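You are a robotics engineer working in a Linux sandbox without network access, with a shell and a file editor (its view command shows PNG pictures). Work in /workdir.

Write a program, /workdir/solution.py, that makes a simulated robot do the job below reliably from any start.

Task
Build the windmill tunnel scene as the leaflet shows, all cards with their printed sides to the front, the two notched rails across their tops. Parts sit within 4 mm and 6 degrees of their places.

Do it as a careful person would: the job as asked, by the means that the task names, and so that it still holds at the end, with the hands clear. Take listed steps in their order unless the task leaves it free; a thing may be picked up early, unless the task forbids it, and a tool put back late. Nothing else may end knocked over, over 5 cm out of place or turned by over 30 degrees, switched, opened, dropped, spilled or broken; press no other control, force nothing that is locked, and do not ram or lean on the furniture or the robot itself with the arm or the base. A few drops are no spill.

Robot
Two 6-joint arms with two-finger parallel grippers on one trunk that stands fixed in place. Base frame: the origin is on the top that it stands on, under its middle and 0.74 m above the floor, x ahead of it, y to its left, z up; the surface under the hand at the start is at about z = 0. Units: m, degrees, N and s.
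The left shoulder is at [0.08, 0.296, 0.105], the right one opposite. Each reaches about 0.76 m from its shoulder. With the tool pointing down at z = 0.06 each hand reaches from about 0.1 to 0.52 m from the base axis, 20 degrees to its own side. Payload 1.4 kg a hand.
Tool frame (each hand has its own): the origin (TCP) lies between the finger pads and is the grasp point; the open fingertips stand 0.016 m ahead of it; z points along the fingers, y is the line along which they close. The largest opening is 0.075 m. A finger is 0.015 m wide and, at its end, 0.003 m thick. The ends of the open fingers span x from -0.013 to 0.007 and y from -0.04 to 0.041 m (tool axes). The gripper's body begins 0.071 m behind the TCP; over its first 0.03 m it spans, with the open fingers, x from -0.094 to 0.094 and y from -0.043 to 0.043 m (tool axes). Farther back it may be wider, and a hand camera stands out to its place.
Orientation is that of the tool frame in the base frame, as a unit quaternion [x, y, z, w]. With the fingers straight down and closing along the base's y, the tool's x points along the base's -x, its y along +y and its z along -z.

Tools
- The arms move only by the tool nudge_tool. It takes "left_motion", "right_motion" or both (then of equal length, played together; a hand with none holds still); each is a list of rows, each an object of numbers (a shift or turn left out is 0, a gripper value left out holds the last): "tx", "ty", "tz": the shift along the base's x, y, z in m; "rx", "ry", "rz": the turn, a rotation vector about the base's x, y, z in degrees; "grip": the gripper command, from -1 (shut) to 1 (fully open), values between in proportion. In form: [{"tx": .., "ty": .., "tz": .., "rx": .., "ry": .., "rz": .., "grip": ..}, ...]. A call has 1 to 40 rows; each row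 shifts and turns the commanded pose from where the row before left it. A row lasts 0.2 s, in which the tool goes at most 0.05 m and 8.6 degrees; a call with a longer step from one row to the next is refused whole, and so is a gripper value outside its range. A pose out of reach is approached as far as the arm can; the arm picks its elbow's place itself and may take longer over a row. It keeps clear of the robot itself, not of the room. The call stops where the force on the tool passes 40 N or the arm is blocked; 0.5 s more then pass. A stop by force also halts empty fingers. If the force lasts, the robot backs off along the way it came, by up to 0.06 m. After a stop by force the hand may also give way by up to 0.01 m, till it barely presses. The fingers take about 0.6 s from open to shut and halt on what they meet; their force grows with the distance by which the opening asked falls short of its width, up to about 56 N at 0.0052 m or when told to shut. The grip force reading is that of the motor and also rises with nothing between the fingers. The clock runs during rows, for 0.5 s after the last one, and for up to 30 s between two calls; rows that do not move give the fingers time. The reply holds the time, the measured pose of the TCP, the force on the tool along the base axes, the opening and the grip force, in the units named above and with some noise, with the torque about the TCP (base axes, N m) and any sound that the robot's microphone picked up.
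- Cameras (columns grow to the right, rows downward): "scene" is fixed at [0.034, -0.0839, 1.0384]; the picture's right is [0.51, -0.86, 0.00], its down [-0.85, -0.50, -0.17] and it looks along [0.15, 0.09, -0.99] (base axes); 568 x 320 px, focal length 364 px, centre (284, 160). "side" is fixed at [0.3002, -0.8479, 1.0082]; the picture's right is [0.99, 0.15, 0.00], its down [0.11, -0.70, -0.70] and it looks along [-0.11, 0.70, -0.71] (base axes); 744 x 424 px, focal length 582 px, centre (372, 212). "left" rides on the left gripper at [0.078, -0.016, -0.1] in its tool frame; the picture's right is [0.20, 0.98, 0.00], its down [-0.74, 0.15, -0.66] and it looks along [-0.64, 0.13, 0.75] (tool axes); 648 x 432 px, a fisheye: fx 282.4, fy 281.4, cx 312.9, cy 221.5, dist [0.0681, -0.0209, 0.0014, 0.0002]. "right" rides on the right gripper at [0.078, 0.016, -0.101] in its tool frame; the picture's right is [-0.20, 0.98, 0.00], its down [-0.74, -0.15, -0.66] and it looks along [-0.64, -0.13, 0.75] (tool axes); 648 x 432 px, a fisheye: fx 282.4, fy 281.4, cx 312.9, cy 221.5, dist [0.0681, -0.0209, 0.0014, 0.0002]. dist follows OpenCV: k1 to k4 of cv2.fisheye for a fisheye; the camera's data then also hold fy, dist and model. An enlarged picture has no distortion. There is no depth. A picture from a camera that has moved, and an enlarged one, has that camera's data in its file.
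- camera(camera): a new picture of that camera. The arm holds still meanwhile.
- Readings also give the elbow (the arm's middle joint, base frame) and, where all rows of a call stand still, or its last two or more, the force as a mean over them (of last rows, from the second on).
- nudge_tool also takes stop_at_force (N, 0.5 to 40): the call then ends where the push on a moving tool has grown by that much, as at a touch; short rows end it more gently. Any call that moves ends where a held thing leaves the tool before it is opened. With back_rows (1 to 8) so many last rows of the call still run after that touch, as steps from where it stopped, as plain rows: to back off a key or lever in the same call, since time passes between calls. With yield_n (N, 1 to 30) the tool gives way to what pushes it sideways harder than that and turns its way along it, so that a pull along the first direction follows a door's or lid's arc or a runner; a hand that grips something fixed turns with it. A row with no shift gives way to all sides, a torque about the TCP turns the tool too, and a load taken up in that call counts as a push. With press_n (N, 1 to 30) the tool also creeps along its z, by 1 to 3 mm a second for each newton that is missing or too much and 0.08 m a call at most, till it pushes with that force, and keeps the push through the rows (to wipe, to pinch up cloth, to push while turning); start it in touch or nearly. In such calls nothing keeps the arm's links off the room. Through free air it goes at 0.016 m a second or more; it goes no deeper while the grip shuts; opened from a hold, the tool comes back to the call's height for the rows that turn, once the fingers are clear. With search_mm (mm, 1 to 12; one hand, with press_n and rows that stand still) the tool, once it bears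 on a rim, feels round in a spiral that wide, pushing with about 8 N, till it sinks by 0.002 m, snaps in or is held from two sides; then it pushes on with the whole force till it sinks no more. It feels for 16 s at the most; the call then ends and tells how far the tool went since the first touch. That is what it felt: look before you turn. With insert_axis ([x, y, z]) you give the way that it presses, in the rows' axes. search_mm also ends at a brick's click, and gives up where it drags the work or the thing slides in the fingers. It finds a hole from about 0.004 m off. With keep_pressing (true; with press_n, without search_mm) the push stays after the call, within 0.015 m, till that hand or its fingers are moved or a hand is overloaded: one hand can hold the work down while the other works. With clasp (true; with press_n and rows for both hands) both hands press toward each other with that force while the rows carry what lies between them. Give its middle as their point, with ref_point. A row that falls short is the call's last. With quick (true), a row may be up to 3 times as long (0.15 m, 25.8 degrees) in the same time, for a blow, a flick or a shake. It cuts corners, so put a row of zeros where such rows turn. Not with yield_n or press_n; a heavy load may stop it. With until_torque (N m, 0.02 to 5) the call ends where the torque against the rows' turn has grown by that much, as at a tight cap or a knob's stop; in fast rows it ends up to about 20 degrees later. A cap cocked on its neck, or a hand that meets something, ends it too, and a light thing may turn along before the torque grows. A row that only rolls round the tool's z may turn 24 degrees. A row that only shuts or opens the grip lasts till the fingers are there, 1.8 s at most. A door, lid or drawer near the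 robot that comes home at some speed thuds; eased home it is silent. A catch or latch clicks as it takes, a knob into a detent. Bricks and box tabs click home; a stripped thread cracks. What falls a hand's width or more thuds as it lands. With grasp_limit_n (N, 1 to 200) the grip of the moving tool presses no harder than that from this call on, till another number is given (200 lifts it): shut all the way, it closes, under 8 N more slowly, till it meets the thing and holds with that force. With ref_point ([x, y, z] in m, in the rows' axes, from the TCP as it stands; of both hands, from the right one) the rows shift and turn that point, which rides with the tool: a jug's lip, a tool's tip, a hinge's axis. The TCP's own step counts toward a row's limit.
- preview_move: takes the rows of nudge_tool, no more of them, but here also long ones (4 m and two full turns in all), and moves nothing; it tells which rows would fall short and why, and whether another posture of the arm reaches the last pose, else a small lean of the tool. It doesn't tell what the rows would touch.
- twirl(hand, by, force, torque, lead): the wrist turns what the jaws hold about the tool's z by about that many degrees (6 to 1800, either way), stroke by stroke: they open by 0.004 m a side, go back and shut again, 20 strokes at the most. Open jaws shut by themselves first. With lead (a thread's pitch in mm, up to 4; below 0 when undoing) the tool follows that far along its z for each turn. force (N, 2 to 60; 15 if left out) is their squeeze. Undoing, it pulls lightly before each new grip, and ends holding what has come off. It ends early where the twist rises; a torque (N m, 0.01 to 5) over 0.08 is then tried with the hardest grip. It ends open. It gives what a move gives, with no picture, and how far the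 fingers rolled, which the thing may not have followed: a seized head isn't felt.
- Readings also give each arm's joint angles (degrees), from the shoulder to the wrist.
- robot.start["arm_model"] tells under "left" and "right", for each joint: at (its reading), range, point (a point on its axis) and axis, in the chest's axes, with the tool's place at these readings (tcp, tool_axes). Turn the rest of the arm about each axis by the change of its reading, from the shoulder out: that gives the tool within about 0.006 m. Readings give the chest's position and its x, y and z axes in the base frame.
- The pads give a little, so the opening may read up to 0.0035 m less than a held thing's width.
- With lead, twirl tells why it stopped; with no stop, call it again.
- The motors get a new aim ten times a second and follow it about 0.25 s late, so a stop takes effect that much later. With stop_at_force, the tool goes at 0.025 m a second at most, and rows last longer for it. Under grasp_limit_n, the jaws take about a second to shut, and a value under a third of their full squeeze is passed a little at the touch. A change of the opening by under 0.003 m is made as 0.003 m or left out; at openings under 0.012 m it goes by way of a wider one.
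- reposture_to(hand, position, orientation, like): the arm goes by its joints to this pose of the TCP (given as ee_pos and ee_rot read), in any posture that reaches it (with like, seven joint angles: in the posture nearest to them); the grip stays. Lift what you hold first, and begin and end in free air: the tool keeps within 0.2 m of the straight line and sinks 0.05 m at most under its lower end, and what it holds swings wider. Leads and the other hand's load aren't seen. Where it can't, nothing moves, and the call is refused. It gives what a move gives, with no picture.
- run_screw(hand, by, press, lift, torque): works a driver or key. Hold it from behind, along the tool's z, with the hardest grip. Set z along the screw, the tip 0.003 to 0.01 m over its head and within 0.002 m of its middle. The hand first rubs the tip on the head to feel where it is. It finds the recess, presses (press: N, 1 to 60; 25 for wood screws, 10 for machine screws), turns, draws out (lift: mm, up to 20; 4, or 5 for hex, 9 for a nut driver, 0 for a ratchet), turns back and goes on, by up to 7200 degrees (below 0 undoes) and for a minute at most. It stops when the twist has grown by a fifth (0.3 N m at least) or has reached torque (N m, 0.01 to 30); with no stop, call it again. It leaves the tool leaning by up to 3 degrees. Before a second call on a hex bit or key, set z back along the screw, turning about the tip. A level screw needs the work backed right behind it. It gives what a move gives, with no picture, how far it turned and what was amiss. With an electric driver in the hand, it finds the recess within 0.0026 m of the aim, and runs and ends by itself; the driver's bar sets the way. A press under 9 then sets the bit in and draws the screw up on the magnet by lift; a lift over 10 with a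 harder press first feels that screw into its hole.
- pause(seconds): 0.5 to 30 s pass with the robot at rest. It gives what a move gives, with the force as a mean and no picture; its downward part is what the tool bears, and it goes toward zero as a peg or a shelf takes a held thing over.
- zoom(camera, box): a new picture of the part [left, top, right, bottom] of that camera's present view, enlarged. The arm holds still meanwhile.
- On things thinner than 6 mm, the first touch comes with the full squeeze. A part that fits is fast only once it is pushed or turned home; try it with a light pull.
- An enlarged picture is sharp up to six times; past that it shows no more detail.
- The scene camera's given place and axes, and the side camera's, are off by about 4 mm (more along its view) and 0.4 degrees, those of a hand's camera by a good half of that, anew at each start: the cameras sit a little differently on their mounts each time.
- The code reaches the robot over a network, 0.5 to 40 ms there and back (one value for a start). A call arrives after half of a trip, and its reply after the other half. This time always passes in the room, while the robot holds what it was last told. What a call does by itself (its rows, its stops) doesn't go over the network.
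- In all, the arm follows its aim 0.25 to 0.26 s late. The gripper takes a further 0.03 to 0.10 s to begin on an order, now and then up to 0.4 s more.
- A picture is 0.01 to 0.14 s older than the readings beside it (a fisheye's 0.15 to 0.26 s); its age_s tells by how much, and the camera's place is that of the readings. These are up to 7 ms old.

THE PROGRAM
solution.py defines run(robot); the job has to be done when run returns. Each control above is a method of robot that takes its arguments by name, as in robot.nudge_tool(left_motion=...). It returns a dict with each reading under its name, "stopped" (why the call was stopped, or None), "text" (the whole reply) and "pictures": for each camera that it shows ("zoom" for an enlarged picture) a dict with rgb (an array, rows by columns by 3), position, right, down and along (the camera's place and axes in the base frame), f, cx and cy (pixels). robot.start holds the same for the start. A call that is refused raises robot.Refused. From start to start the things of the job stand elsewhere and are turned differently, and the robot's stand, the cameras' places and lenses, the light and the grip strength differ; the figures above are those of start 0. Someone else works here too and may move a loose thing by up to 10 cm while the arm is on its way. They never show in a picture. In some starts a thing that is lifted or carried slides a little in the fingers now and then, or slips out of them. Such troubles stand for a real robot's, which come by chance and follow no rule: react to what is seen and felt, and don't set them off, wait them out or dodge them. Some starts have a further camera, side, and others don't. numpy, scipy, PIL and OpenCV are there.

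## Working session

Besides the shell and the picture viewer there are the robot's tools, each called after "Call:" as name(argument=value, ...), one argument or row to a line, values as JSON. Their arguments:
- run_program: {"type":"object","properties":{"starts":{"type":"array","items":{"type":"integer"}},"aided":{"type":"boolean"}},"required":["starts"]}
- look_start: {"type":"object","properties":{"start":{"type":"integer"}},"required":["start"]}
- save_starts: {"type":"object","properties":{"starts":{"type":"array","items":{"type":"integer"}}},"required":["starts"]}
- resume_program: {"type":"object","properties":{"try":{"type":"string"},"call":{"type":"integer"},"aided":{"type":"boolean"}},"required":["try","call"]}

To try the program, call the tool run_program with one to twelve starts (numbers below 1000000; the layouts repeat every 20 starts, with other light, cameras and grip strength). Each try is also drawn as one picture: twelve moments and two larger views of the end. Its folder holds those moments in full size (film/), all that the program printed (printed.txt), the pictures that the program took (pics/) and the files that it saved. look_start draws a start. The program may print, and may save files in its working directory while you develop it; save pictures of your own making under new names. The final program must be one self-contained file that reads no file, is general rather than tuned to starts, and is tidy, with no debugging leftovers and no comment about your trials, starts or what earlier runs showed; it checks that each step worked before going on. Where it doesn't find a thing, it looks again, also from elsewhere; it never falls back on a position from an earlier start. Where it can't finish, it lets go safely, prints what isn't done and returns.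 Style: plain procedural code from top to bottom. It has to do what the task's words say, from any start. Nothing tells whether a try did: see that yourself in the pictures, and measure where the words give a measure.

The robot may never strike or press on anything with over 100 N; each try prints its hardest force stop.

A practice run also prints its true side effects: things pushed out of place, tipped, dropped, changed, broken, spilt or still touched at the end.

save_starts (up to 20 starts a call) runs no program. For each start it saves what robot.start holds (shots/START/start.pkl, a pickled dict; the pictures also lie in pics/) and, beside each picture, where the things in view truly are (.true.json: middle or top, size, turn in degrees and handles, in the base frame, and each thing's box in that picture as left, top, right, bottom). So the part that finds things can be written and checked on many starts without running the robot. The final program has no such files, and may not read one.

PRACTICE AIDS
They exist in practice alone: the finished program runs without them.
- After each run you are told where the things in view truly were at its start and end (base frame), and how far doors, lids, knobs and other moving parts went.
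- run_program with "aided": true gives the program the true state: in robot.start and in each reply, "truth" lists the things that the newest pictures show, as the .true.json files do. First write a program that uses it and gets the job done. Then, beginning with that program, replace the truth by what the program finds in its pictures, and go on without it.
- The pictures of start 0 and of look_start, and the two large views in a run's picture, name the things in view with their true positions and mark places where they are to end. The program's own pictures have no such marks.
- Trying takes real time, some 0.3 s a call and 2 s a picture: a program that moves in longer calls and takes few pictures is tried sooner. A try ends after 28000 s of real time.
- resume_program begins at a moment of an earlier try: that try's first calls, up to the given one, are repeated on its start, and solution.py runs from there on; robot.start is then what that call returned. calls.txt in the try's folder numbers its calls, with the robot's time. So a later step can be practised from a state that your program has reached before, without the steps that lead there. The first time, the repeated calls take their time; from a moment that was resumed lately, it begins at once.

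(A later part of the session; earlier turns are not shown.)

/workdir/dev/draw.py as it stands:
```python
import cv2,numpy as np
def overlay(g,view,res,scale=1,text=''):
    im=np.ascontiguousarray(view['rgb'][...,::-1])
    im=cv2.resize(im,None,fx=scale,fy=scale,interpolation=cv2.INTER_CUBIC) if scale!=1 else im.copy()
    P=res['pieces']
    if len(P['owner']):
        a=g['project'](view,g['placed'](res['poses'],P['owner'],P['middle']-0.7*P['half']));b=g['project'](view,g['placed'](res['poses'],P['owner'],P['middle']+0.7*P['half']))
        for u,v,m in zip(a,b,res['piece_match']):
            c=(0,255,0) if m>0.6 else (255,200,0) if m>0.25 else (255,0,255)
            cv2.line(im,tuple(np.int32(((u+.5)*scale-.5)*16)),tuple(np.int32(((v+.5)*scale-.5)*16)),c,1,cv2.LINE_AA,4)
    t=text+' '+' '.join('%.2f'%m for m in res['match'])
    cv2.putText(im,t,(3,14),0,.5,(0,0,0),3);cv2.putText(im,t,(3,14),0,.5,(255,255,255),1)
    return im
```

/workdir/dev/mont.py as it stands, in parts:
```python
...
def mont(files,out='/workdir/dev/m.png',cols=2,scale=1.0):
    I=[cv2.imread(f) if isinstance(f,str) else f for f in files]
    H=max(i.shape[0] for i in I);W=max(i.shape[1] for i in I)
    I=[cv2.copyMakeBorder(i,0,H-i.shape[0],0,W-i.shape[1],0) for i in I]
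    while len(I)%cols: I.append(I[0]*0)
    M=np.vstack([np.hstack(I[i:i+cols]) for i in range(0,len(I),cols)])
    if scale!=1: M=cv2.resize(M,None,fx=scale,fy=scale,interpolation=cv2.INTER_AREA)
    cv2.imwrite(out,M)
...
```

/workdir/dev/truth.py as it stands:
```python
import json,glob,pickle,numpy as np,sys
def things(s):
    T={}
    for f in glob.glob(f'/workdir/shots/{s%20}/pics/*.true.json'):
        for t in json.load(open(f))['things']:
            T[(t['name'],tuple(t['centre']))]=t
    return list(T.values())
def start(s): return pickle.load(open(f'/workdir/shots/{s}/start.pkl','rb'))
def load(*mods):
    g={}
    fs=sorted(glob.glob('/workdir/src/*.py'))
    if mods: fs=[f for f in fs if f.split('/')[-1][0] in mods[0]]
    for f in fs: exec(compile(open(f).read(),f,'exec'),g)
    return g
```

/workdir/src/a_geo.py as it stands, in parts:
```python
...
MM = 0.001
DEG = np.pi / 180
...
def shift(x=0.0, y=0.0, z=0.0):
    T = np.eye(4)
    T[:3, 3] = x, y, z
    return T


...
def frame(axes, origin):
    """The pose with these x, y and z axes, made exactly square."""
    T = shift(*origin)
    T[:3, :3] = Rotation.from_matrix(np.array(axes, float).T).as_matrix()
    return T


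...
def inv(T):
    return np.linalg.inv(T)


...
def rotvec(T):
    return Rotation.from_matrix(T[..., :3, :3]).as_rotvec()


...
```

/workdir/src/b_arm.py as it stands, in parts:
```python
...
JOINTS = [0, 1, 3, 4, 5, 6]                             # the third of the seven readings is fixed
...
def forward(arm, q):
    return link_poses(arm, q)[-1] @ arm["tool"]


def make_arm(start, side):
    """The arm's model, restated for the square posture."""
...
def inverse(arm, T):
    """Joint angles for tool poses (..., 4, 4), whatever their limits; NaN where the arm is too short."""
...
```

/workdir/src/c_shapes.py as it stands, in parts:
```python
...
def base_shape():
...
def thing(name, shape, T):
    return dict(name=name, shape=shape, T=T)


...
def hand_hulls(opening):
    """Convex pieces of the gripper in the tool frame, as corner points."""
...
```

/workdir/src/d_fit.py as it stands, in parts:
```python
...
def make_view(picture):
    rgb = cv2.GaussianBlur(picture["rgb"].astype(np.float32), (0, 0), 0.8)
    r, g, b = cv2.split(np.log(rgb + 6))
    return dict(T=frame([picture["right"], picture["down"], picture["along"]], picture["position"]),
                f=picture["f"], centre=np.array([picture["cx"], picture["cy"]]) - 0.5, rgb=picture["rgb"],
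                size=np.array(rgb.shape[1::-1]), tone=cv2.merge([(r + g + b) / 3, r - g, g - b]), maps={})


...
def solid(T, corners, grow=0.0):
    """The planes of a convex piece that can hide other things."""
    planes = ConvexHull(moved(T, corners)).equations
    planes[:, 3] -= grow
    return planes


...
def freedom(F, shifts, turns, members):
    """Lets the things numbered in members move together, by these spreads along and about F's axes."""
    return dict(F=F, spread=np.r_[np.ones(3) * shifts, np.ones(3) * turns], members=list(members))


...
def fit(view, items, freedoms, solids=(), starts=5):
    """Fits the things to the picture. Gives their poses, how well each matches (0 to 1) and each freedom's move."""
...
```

View /workdir/start0/pics/000_side.png

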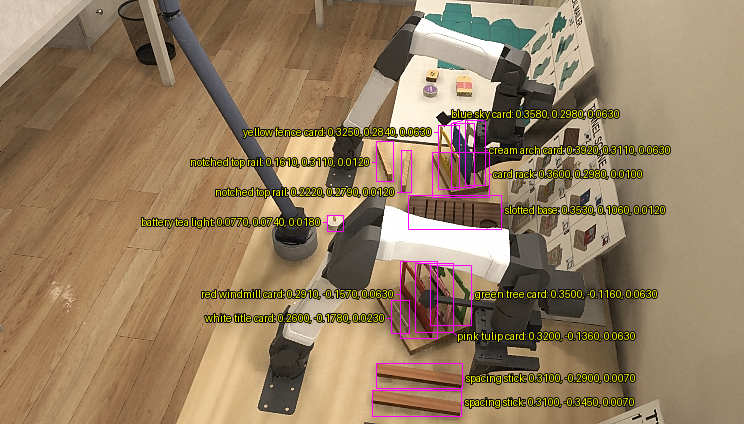

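```bash
cd /workdir; ls runs/008_start0 runs/008_start0/pics | head -100; cat dev/lay.txt | head -30; cat dev/t1.py; python3 -c "
import pickle;d=pickle.load(open('runs/008_start0/log009.pkl','rb'));print(d.keys());print(d['truth']);print(d['pic'])"
```

```text
runs/008_start0:
calls.txt
film
film.png
log001.pkl
log002.pkl
log003.pkl
log004.pkl
log005.pkl
log006.pkl
log007.pkl
log008.pkl
log009.pkl
log010.pkl
log011.pkl
log012.pkl
log013.pkl
log014.pkl
log015.pkl
log016.pkl
log017.pkl
log018.pkl
log019.pkl
log020.pkl
log021.pkl
log022.pkl
log023.pkl
log024.pkl
log025.pkl
pics
printed.txt
solution.py

runs/008_start0/pics:
000_left.json
000_left.png
000_right.json
000_right.png
000_scene.json
000_scene.png
000_side.json
000_side.png
004_scene.json
004_scene.png
005_zoom.json
005_zoom.png
006_zoom.json
006_zoom.png
007_zoom.json
007_zoom.png
008_zoom.json
008_zoom.png
009_zoom.json
009_zoom.png
010_zoom.json
010_zoom.png
017_zoom.json
017_zoom.png
023_zoom.json
023_zoom.png
030_zoom.json
030_zoom.png
037_zoom.json
037_zoom.png
041_zoom.json
041_zoom.png
048_zoom.json
048_zoom.png
055_zoom.json
055_zoom.png
062_zoom.json
062_zoom.png
069_zoom.json
069_zoom.png
078_zoom.json
078_zoom.png
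085_zoom.json
085_zoom.png
092_zoom.json
092_zoom.png
096_zoom.json
096_zoom.png
103_zoom.json
103_zoom.png
110_zoom.json
110_zoom.png
117_zoom.json
117_zoom.png
124_zoom.json
124_zoom.png
131_zoom.json
131_zoom.png
== start 0 ['scene', 'right', 'left', 'side'] L [0.3873, 0.2213, 0.1279] R [0.3965, -0.2956, 0.1271] scene [ 0.034  -0.0839  1.0384] 363.5 (320, 568, 3) chest [-0.0, -0.0, 0.1051]
    battery tea light [0.077, 0.074, 0.018] [0.038, 0.038, 0.035] -74.0 0 
    blue sky card [0.358, 0.298, 0.063] [0.13, 0.003, 0.116] -67.0 2 
    card rack [0.36, 0.298, 0.01] [0.148, 0.1, 0.019] -67.0 0 
    cream arch card [0.392, 0.311, 0.063] [0.13, 0.003, 0.116] -67.0 2 
    green tree card [0.35, -0.116, 0.063] [0.13, 0.003, 0.116] -56.0 2 
    notched top rail [0.161, 0.311, 0.012] [0.012, 0.136, 0.024] 22.0 0 
    notched top rail [0.222, 0.279, 0.012] [0.012, 0.136, 0.024] 1.0 0 
    pink tulip card [0.32, -0.136, 0.063] [0.13, 0.003, 0.116] -56.0 2 
    red windmill card [0.291, -0.157, 0.063] [0.13, 0.003, 0.116] -56.0 2 
    slotted base [0.353, 0.106, 0.012] [0.152, 0.218, 0.024] -89.0 0 
    spacing stick [0.31, -0.345, 0.007] [0.16, 0.021, 0.013] 0.0 0 
    spacing stick [0.31, -0.29, 0.007] [0.16, 0.021, 0.013] 0.0 0 
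    white title card [0.26, -0.178, 0.023] [0.07, 0.002, 0.036] -56.0 0 
    yellow fence card [0.325, 0.284, 0.063] [0.13, 0.003, 0.116] -67.0 2 
== start 1 ['scene', 'right', 'left', 'side'] L [0.194, 0.5233, 0.1212] R [0.3977, -0.2964, 0.1247] scene [-0.0722 -0.0636  1.0655] 439.6 (320, 568, 3) chest [0.0001, -0.0001, 0.1049]
    battery tea light [0.086, 0.083, 0.018] [0.038, 0.038, 0.035] -95.0 0 
    blue sky card [0.381, 0.356, 0.063] [0.13, 0.003, 0.116] -107.0 2 
    cream arch card [0.416, 0.345, 0.063] [0.13, 0.003, 0.116] -107.0 2 
    green tree card [0.43, -0.095, 0.063] [0.13, 0.003, 0.116] -101.0 2 
    notched top rail [0.165, 0.32, 0.012] [0.012, 0.136, 0.024] -16.0 0 
    notched top rail [0.262, 0.303, 0.012] [0.012, 0.136, 0.024] 172.0 0 
    pink tulip card [0.395, -0.088, 0.063] [0.13, 0.003, 0.116] -101.0 2 
    red windmill card [0.359, -0.081, 0.063] [0.13, 0.003, 0.116] -101.0 2 
    slotted base [0.325, 0.128, 0.012] [0.152, 0.218, 0.024] -94.0 0 
    spacing stick [0.31, -0.295, 0.007] [0.16, 0.021, 0.013] 0.0 0 
    spacing stick [0.31, -0.24, 0.007] [0.16, 0.021, 0.013] 0.0 0 
    white title card [0.322, -0.074, 0.023] [0.07, 0.002, 0.036] -101.0 0 
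    yellow fence card [0.347, 0.366, 0.063] [0.13, 0.003, 0.116] -107.0 2 
== start 2 ['scene', 'right', 'left', 'side'] L [0.3955, 0.2958, 0.1231] R [0.3992, -0.2966, 0.1272] scene [ 0.2933 -0.0125  1.015 ] 361.0 (320, 568, 3) chest [-0.0001, -0.0001, 0.1053]
from truth import *
import time
g=load('abcd');globals().update(g)
from draw import overlay;from mont import mont
np.set_printoptions(precision=2,suppress=True,linewidth=200)
out=[]
for f,B,h in [('004_start1/003_zleft',on_table(.325,.128,-4*DEG),'left'),('004_start1/005_zleft',on_table(.325,.128,-4*DEG),'left'),('004_start1/007_zleft',on_table(.325,.128,-4*DEG),'left'),('005_start2/022_zleft',on_table(.382,.072,1*DEG),'left')]:
    r=pickle.load(open('../runs/%s.pkl'%f,'rb'));v=make_view(r['pictures']['zoom']);l=r['last']
    tool=shift(*l[h+'_ee_pos']);tool[:3,:3]=Rotation.from_quat(l[h+'_ee_rot']).as_matrix()
    t=time.time()
    res=fit(v,[thing('base',base_shape(),B)],[freedom(tool,8*MM,3*DEG,[0])],[solid(tool,c,2*MM) for c in hand_hulls(0.075)])
    E=inv(res['moves'][0])
    print(time.time()-t,res['match'],res['seen'],'tcp err',((E@tool)[:3,3]-tool[:3,3])*1000,rotvec(E)/DEG)
    out.append(overlay(g,v,res))
mont(out)
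dict_keys(['tag', 'pic', 'truth', 'arms', 'things', 'side', 'box'])
[{'name': 'slotted base', 'centre': [0.353, 0.106, 0.012], 'size': [0.152, 0.218, 0.024], 'yaw': -89.0, 'tilt': 0, 'foot_top_z': [0.0, 0.024]}, {'name': 'cream arch card', 'centre': [0.393, 0.311, 0.063], 'size': [0.13, 0.003, 0.116], 'yaw': -68.0, 'tilt': 0, 'foot_top_z': [0.005, 0.121]}, {'name': 'pink tulip card', 'centre': [0.32, -0.136, 0.063], 'size': [0.13, 0.003, 0.116], 'yaw': -56.0, 'tilt': 2, 'foot_top_z': [0.005, 0.121]}, {'name': 'yellow fence card', 'centre': [0.326, 0.284, 0.063], 'size': [0.13, 0.003, 0.116], 'yaw': -68.0, 'tilt': 0, 'foot_top_z': [0.005, 0.121]}, {'name': 'green tree card', 'centre': [0.35, -0.116, 0.063], 'size': [0.13, 0.003, 0.116], 'yaw': -56.0, 'tilt': 2, 'foot_top_z': [0.005, 0.121]}, {'name': 'red windmill card', 'centre': [0.291, -0.157, 0.063], 'size': [0.13, 0.003, 0.116], 'yaw': -56.0, 'tilt': 2, 'foot_top_z': [0.005, 0.121]}, {'name': 'blue sky card', 'centre': [0.357, 0.296, 0.063], 'size': [0.13, 0.003, 0.116], 'yaw': -68.0, 'tilt': 3, 'foot_top_z': [0.005, 0.121]}, {'name': 'white title card', 'centre': [0.26, -0.178, 0.023], 'size': [0.07, 0.002, 0.036], 'yaw': -56.0, 'tilt': 0, 'foot_top_z': [0.005, 0.041]}, {'name': 'battery tea light', 'centre': [0.077, 0.074, 0.018], 'size': [0.038, 0.038, 0.035], 'yaw': -74.0, 'tilt': 0, 'foot_top_z': [0.0, 0.035]}, {'name': 'notched top rail', 'centre': [0.161, 0.311, 0.012], 'size': [0.012, 0.136, 0.024], 'yaw': 22.0, 'tilt': 0, 'foot_top_z': [0.0, 0.024]}, {'name': 'notched top rail', 'centre': [0.222, 0.279, 0.012], 'size': [0.012, 0.136, 0.024], 'yaw': 1.0, 'tilt': 0, 'foot_top_z': [0.0, 0.024]}, {'name': 'card rack', 'centre': [0.304, -0.147, 0.01], 'size': [0.148, 0.136, 0.019], 'yaw': -56.0, 'tilt': 0, 'foot_top_z':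 [0.0, 0.019]}, {'name': 'card rack', 'centre': [0.36, 0.297, 0.01], 'size': [0.148, 0.1, 0.019], 'yaw': -68.0, 'tilt': 0, 'foot_top_z': [0.0, 0.019]}, {'name': 'thumb nut', 'centre': [0.177, -0.48, 0.006], 'size': [0.023, 0.023, 0.012], 'yaw': 90.0, 'tilt': 0, 'foot_top_z': [0.0, 0.012]}, {'name': 'red clamp bar', 'centre': [0.188, -0.63, 0.005], 'size': [0.16, 0.024, 0.01], 'yaw': -90.0, 'tilt': 0, 'foot_top_z': [0.0, 0.01]}, {'name': 'letter e block', 'centre': [0.24, -0.485, 0.012], 'size': [0.02, 0.034, 0.023], 'yaw': -90.0, 'tilt': 0, 'foot_top_z': [0.0, 0.023]}]
{'position': array([0.2713, 0.1509, 0.2312]), 'right': array([0.9909, 0.1331, 0.0204]), 'down': array([ 0.0961, -0.8055,  0.5848]), 'along': array([ 0.0943, -0.5775, -0.8109]), 'f': 412.0, 'cx': 141.5, 'cy': 563.7, 'age_s': 0.211}
```

```bash
cd /workdir/dev; cat > logs.py <<'E'
import glob,pickle,cv2,numpy as np,re
def logs(run):
    d='/workdir/runs/'+run
    L=sorted(glob.glob(d+'/log*.pkl'));P=sorted((f for f in glob.glob(d+'/pics/*.png') if not f.split('/')[-1].startswith('000')),key=lambda f:int(f.split('/')[-1].split('_')[0]))
    out=[]
    for l,p in zip(L,P):
        e=pickle.load(open(l,'rb'));e['pic']['rgb']=cv2.imread(p)[...,::-1].copy();e['file']=p;out.append(e)
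    return out
E
cat > t2.py <<'E'
from truth import *
from logs import logs
import time,sys
g=load('abcd');globals().update(g)
from draw import overlay;from mont import mont
np.set_printoptions(precision=1,suppress=True,linewidth=200)
out=[];R=[]
for e in logs(sys.argv[1]):
    if e['tag']!='hand':continue
    arm=e['arms'][e['side']];v=make_view(e['pic']);tool=forward(arm,arm['read']);
    d=inv(v['T'])@tool@arm['eye']
    v['T']=tool@arm['eye']
    res=fit(v,[thing('base',base_shape(),e['things']['base'])],[freedom(tool,8*MM,3*DEG,[0])],[solid(tool,c,2*MM) for c in hand_hulls(0.0)])
    E=inv(res['moves'][0])
    print(e['side'],'%.2f'%res['match'][0],'q',arm['read']/DEG,'tcp err',((E@tool)[:3,3]-tool[:3,3])*1000,rotvec(E)/DEG,'dq',(inverse(arm,E@tool)-arm['read'])/DEG,'eye',d[:3,3]*1000)
    out.append(overlay(g,v,res));R.append((e['side'],arm,E@tool@arm['eye'],res['match'][0]))
mont(out,cols=5,scale=0.6)
pickle.dump(R,open('/tmp/R_%s.pkl'%sys.argv[1],'wb'))
E
python3 t2.py 008_start17; python3 t2.py 008_start0
```

```text
left 0.80 q [ 24.   18.2  73.8  81.4  69.9 -72.1] tcp err [ 1.  -0.9  0.1] [ 2.6 -1.5 -1.6] dq [ 1.5  0.2 -0.4  0.1  2.9 -0.5] eye [0.1 1.1 1.6]
left 0.81 q [ 24.2  18.2  74.2  81.6  69.6 -72.1] tcp err [-0.  -0.2  1.1] [ 2.4 -1.8 -1.5] dq [ 1.4 -0.4  0.1 -0.2  2.9 -0.4] eye [0.1 1.1 1.5]
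left 0.89 q [ 19.7   5.6 100.   66.7  68.5 109.9] tcp err [-3.   1.  -5.1] [ 2.3 -1.7 -1.5] dq [ 1.1 -0.7  1.  -0.8  2.7 -0.9] eye [ 1.6 -0.7  0.1]
left 0.90 q [ 19.3   5.9 100.1  67.   68.2 110. ] tcp err [-4.2 -0.3 -5.5] [ 2.6 -1.9 -1.8] dq [ 1.5 -0.8  1.1 -1.   3.  -0.8] eye [ 1.4 -0.4  0. ]
left 0.84 q [ 25.2  26.8  64.6  84.8  77.8 -71.5] tcp err [ 1.6 -2.6  0.3] [ 2.4 -1.2 -1.9] dq [ 1.4  0.6 -0.8  0.3  2.6 -0.7] eye [0.3 1.  1.6]
left 0.89 q [ 47.3  25.7  79.8  82.5 101.2 -55.1] tcp err [ 2.7 -4.8  0.7] [ 1.8 -1.8 -2.4] dq [ 1.5  0.6 -0.3 -0.3  2.6 -0.6] eye [0.5 1.  0.9]
left 0.86 q [ -0.7  25.8  78.4  67.4  46.2 102.2] tcp err [-1.4 -1.3 -8. ] [ 2.3 -0.6 -1.2] dq [ 0.7  0.2  0.2 -0.2  2.2 -1.1] eye [ 1.3 -1.1  0.6]
left 0.87 q [ 2.3 30.4 69.  77.8 58.3 94.7] tcp err [-2.7 -2.  -7.1] [ 2.3 -0.3 -1.9] dq [ 0.9  0.4 -0.1  0.1  2.3 -1.2] eye [ 1.6 -1.  -0. ]
left 0.80 q [ 23.3  12.4  90.4  73.2  80.8 112.9] tcp err [-3.3 -0.  -3.9] [ 2.6 -1.4 -2.1] dq [ 1.4 -0.3  0.6 -0.4  2.9 -0.9] eye [ 1.5 -0.4  0. ]
right 0.80 q [ 63.8  44.   45.8  68.8 120.   52.3] tcp err [-6.   5.3 -3. ] [ 1.2 -1.9 -3. ] dq [ 1.5 -0.3  1.8 -1.   2.7  4.4] eye [ 0.1  0.  -0.8]
right 0.79 q [ 64.2  44.1  45.5  69.3 120.3  52.2] tcp err [-3.8  4.  -3.2] [ 1.3 -1.8 -3.3] dq [ 1.2 -0.3  1.7 -1.   2.6  4.4] eye [-0.1  0.2 -0.8]
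right 0.74 q [ 49.   39.1  52.   74.2  74.4 -45.8] tcp err [-4.5 -3.9 -3.6] [-2.  -1.3 -3.8] dq [ 1.1 -1.8  3.7 -2.2  3.5  4.3] eye [0.5 0.5 0.4]
right 0.75 q [ 48.8  39.9  50.9  75.   74.7 -45.5] tcp err [-7.1 -2.7 -5.2] [-2.  -1.3 -3.4] dq [ 1.4 -2.1  4.7 -2.8  3.4  4.2] eye [0.7 0.4 0.3]
right 0.68 q [ 46.6  32.   64.3  73.   73.9 -55.2] tcp err [-3.4 -4.2 -4. ] [-2.2 -1.1 -3.8] dq [ 0.9 -1.1  2.6 -1.7  3.2  4.4] eye [0.8 0.5 0.6]
right 0.66 q [ 46.4  24.4  73.5  65.2  71.6 -46.4] tcp err [-6.  -1.8 -4.2] [-1.9 -0.6 -3.6] dq [ 1.4 -1.1  2.4 -1.6  3.1  4.4] eye [0.8 0.4 0.3]
right 0.79 q [ 54.7  15.1  92.   41.  107.4  25.6] tcp err [-4.6  2.4 -1.4] [ 0.7 -0.9 -3.7] dq [ 1.4 -0.2  0.8 -0.2  2.9  4.4] eye [ 0.2 -0.  -0.8]
right 0.86 q [ 50.8  47.9  39.5  78.4 106.8  48.6] tcp err [-4.1  5.8 -2.7] [ 0.1 -2.  -3. ] dq [ 1.4 -0.9  2.6 -1.7  2.6  4.1] eye [-0.2 -0.  -0.4]
right 0.71 q [ 42.8  25.9  63.9  65.6  73.7 -31.2] tcp err [-5.8 -0.4 -3.9] [-1.4 -0.  -3.7] dq [ 1.2 -1.1  2.3 -1.3  3.   4.2] eye [ 0.7  0.2 -0.1]
left 0.91 q [ 51.9  19.1  83.3  81.9  93.4 -41.9] tcp err [-1.7 -2.6 -3.5] [-0.4 -0.2 -0.1] dq [ 0.5 -0.2  1.  -1.2 -0.1  0.4] eye [0.1 0.8 0.7]
left 0.91 q [ 52.   19.2  83.4  81.4  93.7 -41.9] tcp err [-1.9 -2.2 -3. ] [-0.4 -0.2 -0. ] dq [ 0.4 -0.2  0.9 -1.1 -0.1  0.4] eye [-0.2  1.1  1. ]
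left 0.67 q [ 23.9  18.7  80.6  69.7  81.6 -37.2] tcp err [ 1.   0.7 -1.2] [-0.5  0.3 -0. ] dq [-0.4  0.2 -0.  -0.1 -0.7 -0.3] eye [0.2 0.5 0.8]
left 0.67 q [ 23.5  18.9  80.3  69.8  81.3 -37.1] tcp err [ 0.3 -0.3 -1.2] [-0.4  0.3 -0.2] dq [-0.2  0.2  0.  -0.1 -0.5 -0.3] eye [-0.   0.7  0.9]
left 0.77 q [ 22.6   5.7  94.5  70.4  71.9 -62.4] tcp err [-0.6 -0.4  0.1] [-0.3 -0.   0. ] dq [-0.  -0.2  0.3 -0.2 -0.2  0. ] eye [0.1 0.9 1.1]
left 0.92 q [34.5  7.3 92.8 70.6 93.5 20.9] tcp err [-0.9 -0.3 -0.5] [-0.4  0.2 -0.3] dq [-0.1 -0.2  0.3 -0.2 -0.5 -0.3] eye [-0.1  0.2  0.2]
left 0.84 q [ 33.4   2.2 102.   65.8  79.  -46.9] tcp err [-1.7 -2.2 -1. ] [-0.1 -0.  -0.3] dq [ 0.5 -0.1  0.3 -0.3 -0.   0.2] eye [0.  0.9 0.9]
left 0.87 q [ 41.9   8.1  85.3  81.2  82.7 -51.4] tcp err [-2.5 -2.1 -0.3] [-0.3 -0.3 -0.1] dq [ 0.6 -0.6  0.7 -0.6 -0.   0.4] eye [0.  1.1 1.2]
left 0.80 q [13.4  3.2 92.8 84.2 72.  89.9] tcp err [-2.3 -0.1  0. ] [-0.4 -0.9  0.2] dq [ 0.  -1.4  1.6 -1.2 -0.2  0.2] eye [ 1.2 -0.5  0.4]
right 0.80 q [ 56.3  25.7  65.6  66.8  83.2 -16.4] tcp err [-0.2  0.   0.4] [-1.5 -2.9  2.4] dq [ 1.2 -0.2  0.3 -0.1  2.6 -2.3] eye [0.5 0.4 0.1]
right 0.80 q [ 56.4  25.7  65.6  66.8  83.1 -16.4] tcp err [-0.6 -0.2 -0.3] [-1.6 -2.8  2.4] dq [ 1.3 -0.3  0.4 -0.1  2.6 -2.2] eye [0.8 0.3 0.2]
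right 0.79 q [ 41.2  28.4  68.8  66.   59.2 -59.2] tcp err [ 4.  -0.8 -1.7] [-1.3 -3.1  2. ] dq [ 0.6 -0.1  0.2 -0.3  2.5 -2.6] eye [0.8 0.3 0.3]
right 0.82 q [ 41.   28.5  68.7  65.9  59.1 -59.3] tcp err [ 3.4 -1.  -2.5] [-1.3 -3.   2. ] dq [ 0.6 -0.1  0.3 -0.3  2.4 -2.6] eye [0.6 0.7 0.5]
right 0.81 q [ 61.9  34.9  59.   84.  110.5  84.3] tcp err [-4.3  4.3  0.1] [-1.7 -1.8  2.9] dq [ 1.7  0.9 -1.3  0.6  2.3 -1.4] eye [-0.3  0.1 -0.8]
right 0.82 q [ 40.5  35.   57.   69.   67.9 -47. ] tcp err [ 3.8 -2.  -1.1] [-1.7 -2.7  2. ] dq [ 0.5  0.  -0.   0.1  2.4 -2.6] eye [ 0.6  0.4 -0. ]
right 0.80 q [ 55.4  40.3  51.5  83.6  85.2 -44.9] tcp err [ 3.1 -0.6  1.3] [-1.4 -2.7  2.7] dq [ 0.9 -0.3  0.5 -0.4  2.8 -2.1] eye [0.8 0.8 0.8]
right 0.73 q [ 43.2  32.8  63.3  61.8  80.1 -22.9] tcp err [ 2.5 -1.4 -2.5] [-2.  -1.5  2. ] dq [ 0.5  0.7 -0.7  0.6  1.7 -2.4] eye [0.7 0.4 0.1]
right 0.83 q [ 53.5  36.9  55.2  73.3  82.6 -27.1] tcp err [ 0.4 -0.1 -0.5] [-1.5 -2.8  2.5] dq [ 1.1 -0.5  1.  -0.7  2.7 -2.1] eye [ 0.8  0.6 -0.1]
```

View /workdir/dev/m.png

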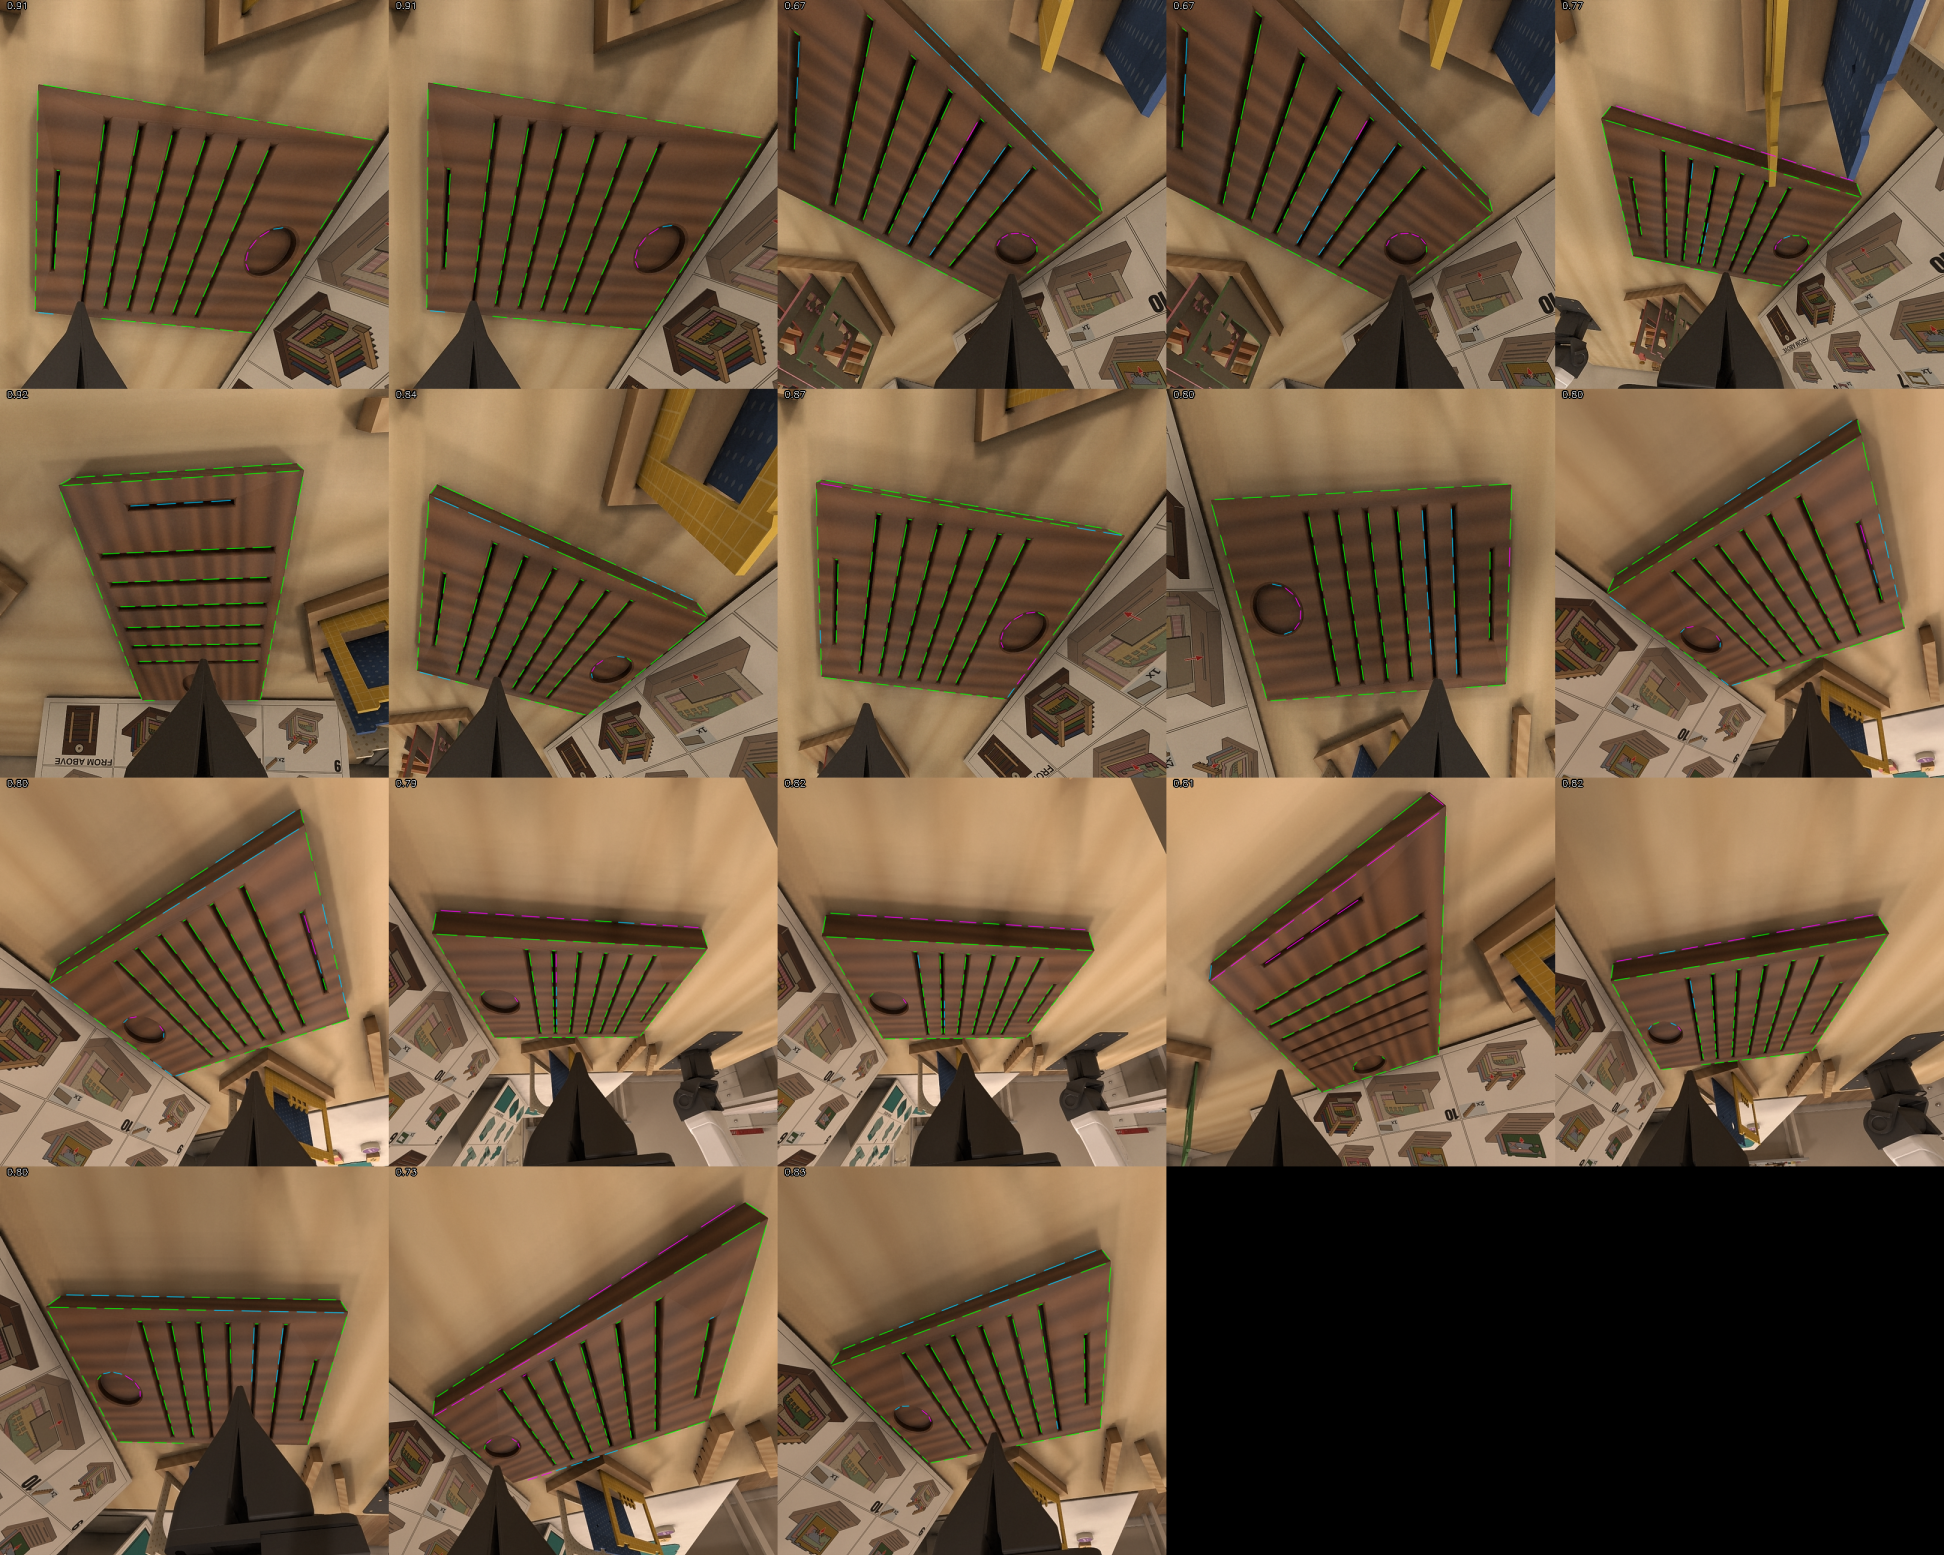

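```bash
cd /workdir/dev; cat > t3.py <<'E'
from truth import *
g=load('ab');globals().update(g)
np.set_printoptions(precision=4,suppress=True,linewidth=200)
for s in (0,1,17):
    st=start(s)
    for side in('left','right'):
        m=st['arm_model'][side]
        if s==0: print(m)
        a=make_arm(st,side);print(s,side,a['point'].ravel(),a['tool'][:3,3])
E
python3 t3.py; ls ../runs/007_start2 ../runs/006_start2 | head -40; head -c 1500 ../runs/008_start0/calls.txt
```

```text
{'at': [11.86, 25.25, 0.0, 73.18, 82.6, 89.71, 11.79], 'range': [[-148.0, 173.0], [-88.0, 118.0], [0.0, 0.0], [2.0, 175.0], [-88.0, 88.0], [2.0, 178.0], [-118.0, 118.0]], 'point': [[0.06, 0.3, -0.0409], [0.0796, 0.2959, 0.0], [0.0796, 0.2959, 0.0], [0.1898, 0.2727, 0.2388], [0.4355, 0.2211, 0.2623], [0.4729, 0.2133, 0.1876], [0.4336, 0.2213, 0.153]], 'axis': [[0.0, 0.0, -1.0], [0.2056, 0.9786, 0.0], [0.0, 0.0, 0.0], [0.2056, 0.9786, 0.0], [0.2056, 0.9786, 0.0], [0.9785, -0.2055, -0.0179], [0.0186, 0.0013, 0.9998]], 'slides': [False, False, False, False, False, False, False], 'tcp': [0.3872, 0.2212, 0.0228], 'tool_axes': [[-0.9998, 0.0013, 0.0186], [0.0013, 1.0, -0.0014], [-0.0186, -0.0013, -0.9998]]}
0 left [0.06   0.3    0.0642 0.08   0.3    0.1051 0.08   0.3    0.3691 0.3249 0.3    0.4292 0.3645 0.3    0.3552 0.325  0.3    0.3552] [0.281  0.3    0.1888]
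{'at': [0.46, 25.52, 0.0, 72.97, 82.55, 89.66, 0.61], 'range': [[-148.0, 173.0], [-88.0, 118.0], [0.0, 0.0], [2.0, 175.0], [-88.0, 88.0], [2.0, 178.0], [-118.0, 118.0]], 'point': [[0.06, -0.3, -0.0409], [0.08, -0.2998, 0.0], [0.08, -0.2998, 0.0], [0.1937, -0.2989, 0.2383], [0.4449, -0.2969, 0.2615], [0.483, -0.2966, 0.1868], [0.4429, -0.2967, 0.1522]], 'axis': [[0.0, 0.0, 1.0], [-0.0081, 1.0, 0.0], [0.0, 0.0, 0.0], [-0.0081, 1.0, 0.0], [-0.0081, 1.0, 0.0], [-0.9998, -0.0081, 0.018], [-0.0181, 0.0058, -0.9998]], 'slides': [False, False, False, False, False, False, False], 'tcp': [0.3965, -0.2958, 0.022], 'tool_axes': [[-0.9998, 0.0025, 0.0181], [0.0026, 1.0, 0.0058], [-0.0181, 0.0058, -0.9998]]}
0 right [ 0.06   -0.3     0.0642  0.08   -0.3     0.1051  0.0799 -0.3     0.3691  0.325  -0.3     0.4292  0.3644 -0.3     0.3552  0.325  -0.3     0.3552] [ 0.2809 -0.3     0.1888]
1 left [0.0601 0.2999 0.064  0.0801 0.2999 0.1049 0.0801 0.2999 0.3689 0.3252 0.2999 0.4289 0.3646 0.2999 0.3549 0.3251 0.2999 0.3549] [0.2811 0.2999 0.1887]
1 right [ 0.0601 -0.3001  0.064   0.0801 -0.3001  0.1049  0.0801 -0.3001  0.369   0.3252 -0.3001  0.4289  0.3646 -0.3001  0.3549  0.3251 -0.3001  0.3549] [ 0.2811 -0.3001  0.1886]
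17 left [0.0601 0.2999 0.0641 0.0801 0.2999 0.105  0.0801 0.2999 0.369  0.3251 0.2999 0.429  0.3646 0.2999 0.3551 0.3251 0.2999 0.3551] [0.281  0.2999 0.1888]
17 right [ 0.0601 -0.3001  0.0641  0.0801 -0.3001  0.105   0.0801 -0.3001  0.3691  0.3251 -0.3001  0.429   0.3646 -0.3001  0.3551  0.325  -0.3001  0.3551] [ 0.2811 -0.3001  0.1887]
../runs/006_start2:
calls.txt
film
film.png
pics
printed.txt
solution.py

../runs/007_start2:
001_left.pkl
002_left.pkl
003_left.pkl
004_left.pkl
005_left.pkl
006_left.pkl
007_left.pkl
008_left.pkl
009_left.pkl
010_left.pkl
011_left.pkl
012_left.pkl
013_left.pkl
014_left.pkl
015_left.pkl
016_left.pkl
017_left.pkl
018_left.pkl
calls.txt
film
film.png
pics
printed.txt
solution.py
1 4.7 s nudge_tool
2 9.1 s nudge_tool
3 9.1 s camera
4 9.2 s zoom
5 9.2 s zoom
6 9.3 s zoom
7 9.3 s zoom
8 9.4 s zoom
9 9.4 s zoom
10 15.0 s nudge_tool
11 15.8 s nudge_tool
12 16.5 s nudge_tool
13 17.3 s nudge_tool
14 18.0 s nudge_tool
15 18.1 s zoom
16 18.8 s nudge_tool
17 19.8 s nudge_tool
18 20.5 s nudge_tool
19 21.5 s nudge_tool
20 21.5 s zoom
21 23.5 s nudge_tool
22 24.2 s nudge_tool
23 25.1 s nudge_tool
24 25.9 s nudge_tool
25 26.6 s nudge_tool
26 26.6 s zoom
27 27.5 s nudge_tool
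28 28.7 s nudge_tool
29 29.4 s nudge_tool
30 30.2 s nudge_tool
31 31.1 s nudge_tool
32 31.1 s zoom
33 32.7 s nudge_tool
34 33.6 s nudge_tool
35 34.3 s nudge_tool
36 34.4 s zoom
37 37.3 s nudge_tool
38 38.1 s nudge_tool
39 38.8 s nudge_tool
40 39.6 s nudge_tool
41 40.3 s nudge_tool
42 40.4 s zoom
43 43.2 s nudge_tool
44 43.9 s nudge_tool
45 44.7 s nudge_tool
46 45.4 s nudge_tool
47 46.2 s nudge_tool
48 46.2 s zoom
49 47.6 s nudge_tool
50 48.3 s nudge_tool
51 49.1 s nudge_tool
52 49.8 s nudge_tool
53 50.8 s nudge_tool
54 50.8 s zoom
55 56.6 s nudge_tool
56 57.3 s nudge_tool
57 58.1 s nudge_tool
58 59.0 s nudge_tool
59 59.8 s nudge_tool
60 59.8 s zoom
61 64.0 s nudge_tool
62 70.6 s nudge_tool
63 71.3 s nudge_tool
64 72.1 s nudge_tool
65 73.0 s nudge_tool
66 73.7 s nudge_tool
67 73.7 s zoom
68 74.5 s nudge_tool
69 75.9 s nudge_tool
70 76.8 s nudge_tool
71 77.6 s nudge_tool
72 78.3 s nudge_tool
73 78.3 s zoom
74 80.3 s nudge_tool
75 81.1 s nudge_tool
76 81.8 s nudge_tool
77 82.6 s nudge_tool
78 83.3
```

```bash
cd /workdir/dev; cat > t3.py <<'E'
from truth import *
g=load('ab');globals().update(g)
np.set_printoptions(precision=2,suppress=True,linewidth=200)
st=start(2);a=make_arm(st,'left')
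for f in sorted(glob.glob('../runs/007_start2/*.pkl')):
    r=pickle.load(open(f,'rb'));l=r.get('last',r)
    q=np.radians(l['left_joint angles'])[JOINTS];T=forward(a,q)
    U=shift(*l['left_ee_pos']);U[:3,:3]=Rotation.from_quat(l['left_ee_rot']).as_matrix()
    p=list(r['pictures'].values())[0]
    C=frame([p['right'],p['down'],p['along']],p['position'])
    print(q/DEG,(U[:3,3]-T[:3,3])*1000,rotvec(U@inv(T))/DEG,(inv(U)@C)[:3,3]*1000,(inv(T)@C)[:3,3]*1000, (inverse(a,U)-q)/DEG)
print(l['text'])
E
python3 t3.py
```

```text
[ 40.   23.9  76.7  79.2  89.7 -50.2] [ 0.51  0.33 -0.11] [ 0.03 -0.04  0.04] [ 78.99 -16.42 -99.75] [ 79.26 -16.03 -99.68] [-0.07  0.04 -0.02 -0.02  0.05 -0.03]
[ 40.2  24.8  77.1  79.5  90.2 -49.8] [ 0.22  0.01 -0.14] [-0.08  0.03  0.  ] [ 79.11 -16.71 -99.9 ] [ 79.27 -16.43 -99.66] [-0.06  0.01  0.   -0.04 -0.08 -0.06]
[ 39.8  23.4  76.6  79.2  89.4 -50.2] [-0.02  0.15 -0.43] [-0.08 -0.01  0.  ] [  78.77  -16.28 -100.04] [ 79.07 -16.33 -99.49] [-0.04 -0.1   0.22 -0.19 -0.05 -0.03]
[ 39.6  32.3  63.6  83.7  89.4 -50.3] [ 0.49  0.19 -0.23] [-0.09 -0.07  0.06] [ 79.04 -16.67 -99.83] [ 79.38 -16.4  -99.44] [-0.08 -0.06  0.13 -0.19 -0.02 -0.01]
[ 39.8  33.8  63.   83.9  90.3 -49.9] [-0.   -0.23 -0.21] [-0.03 -0.02  0.03] [ 79.03 -16.42 -99.82] [ 78.84 -16.5  -99.56] [ 0.02 -0.    0.05 -0.08 -0.01  0.04]
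[ 39.5  32.7  62.9  83.8  89.6 -50.8] [ 0.15  0.29 -0.08] [-0.04 -0.03 -0.02] [ 78.94 -16.23 -99.88] [ 79.32 -16.11 -99.75] [-0.05 -0.09  0.15 -0.11 -0.01 -0.07]
[ 39.6  14.6  86.8  66.   75.  -48.7] [-0.09  0.25 -0.3 ] [-0.04 -0.   -0.03] [  78.92  -16.44 -100.22] [ 79.34 -16.47 -99.96] [-0.04 -0.08  0.17 -0.1  -0.05 -0.07]
[ 40.   14.6  87.4  66.1  74.9 -47.9] [ 0.21  0.12 -0.41] [-0.1   0.01 -0.03] [  78.88  -16.46 -100.26] [ 79.31 -16.17 -99.78] [-0.08 -0.03  0.14 -0.14 -0.11 -0.09]
[ 39.6  13.3  87.2  65.4  74.1 -48.7] [ 0.36  0.5  -0.02] [0.02 0.01 0.11] [ 79.32 -16.48 -99.9 ] [  79.74  -16.32 -100.07] [-0.09  0.    0.    0.01  0.01  0.02]
[ 21.9  11.3  90.5  61.6  53.8 -62.2] [ 0.28  0.3  -0.12] [ 0.01 -0.08 -0.07] [  79.62  -16.76 -100.44] [  79.92  -16.37 -100.56] [-0.05  0.02  0.    0.01  0.01 -0.15]
[ 21.7  11.6  90.8  62.1  53.6 -62.7] [ 0.29  0.39 -0.17] [0.02 0.04 0.03] [  79.33  -16.62 -100.27] [  79.69  -16.36 -100.42] [-0.08  0.07 -0.06  0.07 -0.01 -0.06]
[ 21.3  10.7  89.6  61.8  52.8 -63. ] [ 0.05 -0.06 -0.19] [ 0.07  0.02 -0.16] [  79.78  -16.78 -100.24] [  79.76  -16.37 -100.19] [ 0.02  0.13 -0.15  0.18  0.01 -0.19]
[40.9 17.9 80.2 81.4 89.4 -9.4] [-0.02  0.12 -0.48] [-0.09  0.02  0.14] [ 78.62 -15.73 -99.75] [ 78.8  -15.74 -99.21] [-0.07 -0.08  0.2  -0.17 -0.08  0.08]
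[41.7 19.6 79.7 81.9 90.4 -8.4] [ 0.08  0.26 -0.35] [0.01 0.12 0.05] [ 79.05 -16.12 -99.83] [ 79.02 -15.82 -99.62] [-0.08  0.06  0.01  0.02 -0.07 -0.03]
[40.9 18.5 78.7 81.8 89.5 -9.4] [ 0.34 -0.08 -0.01] [ 0.02 -0.11 -0.11] [ 79.05 -15.96 -99.8 ] [ 78.9  -15.77 -99.69] [ 0.03  0.   -0.01 -0.06  0.09 -0.08]
[37.1 24.5 69.6 76.2 92.5 16.4] [ 0.13  0.37 -0.52] [-0.04  0.03  0.01] [ 78.94 -15.89 -99.9 ] [ 79.   -15.44 -99.42] [-0.08 -0.05  0.19 -0.14 -0.06 -0.06]
[37.1 25.5 70.4 75.7 93.2 17. ] [ 0.08 -0.02 -0.17] [-0.06 -0.01 -0.01] [ 78.6  -15.93 -99.96] [ 78.59 -15.83 -99.76] [-0.02 -0.03  0.08 -0.09 -0.05 -0.03]
[36.6 23.7 70.4 74.7 92.4 16.3] [-0.06  0.23 -0.19] [ 0.08 -0.05  0.05] [  78.76  -15.23 -100.12] [ 78.97 -15.25 -99.9 ] [ 0.02 -0.05  0.12 -0.06  0.11  0.05]
clock: 149.8
left_ee_pos: [0.3618, 0.0692, 0.1449]
left_ee_rot: [0.173, 0.98, -0.024, 0.097]
left_contact_force: [0.6, 1.2, 0.9]
left_moment: [-0.09, 0.01, -0.04]
left_gripper_width: 0.075
left_gripper_force: 0.1
left_joint angles: [36.6, 23.7, 0.0, 70.4, 74.7, 92.4, 16.3]
left_elbow: [0.1609, 0.2249, 0.347]
right_ee_pos: [0.3992, -0.2966, 0.1273]
right_ee_rot: [0.002, 1.0, 0.002, -0.01]
right_contact_force: [-0.1, 1.3, -0.3]
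right_moment: [0.0, 0.02, -0.04]
right_gripper_width: 0.075
right_gripper_force: 0.0
right_joint angles: [0.4, 26.3, 0.0, 71.9, 83.0, 89.8, 0.6]
right_elbow: [0.197, -0.2991, 0.3418]
left joints allow a turn about the tool's z of: [140.0, -100.0]
chest position: [-0.0001, -0.0001, 0.1053]
chest axes: [[1.0, 0.0, 0.0], [0.0, 1.0, 0.0], [0.0, 0.0, 1.0]]
```

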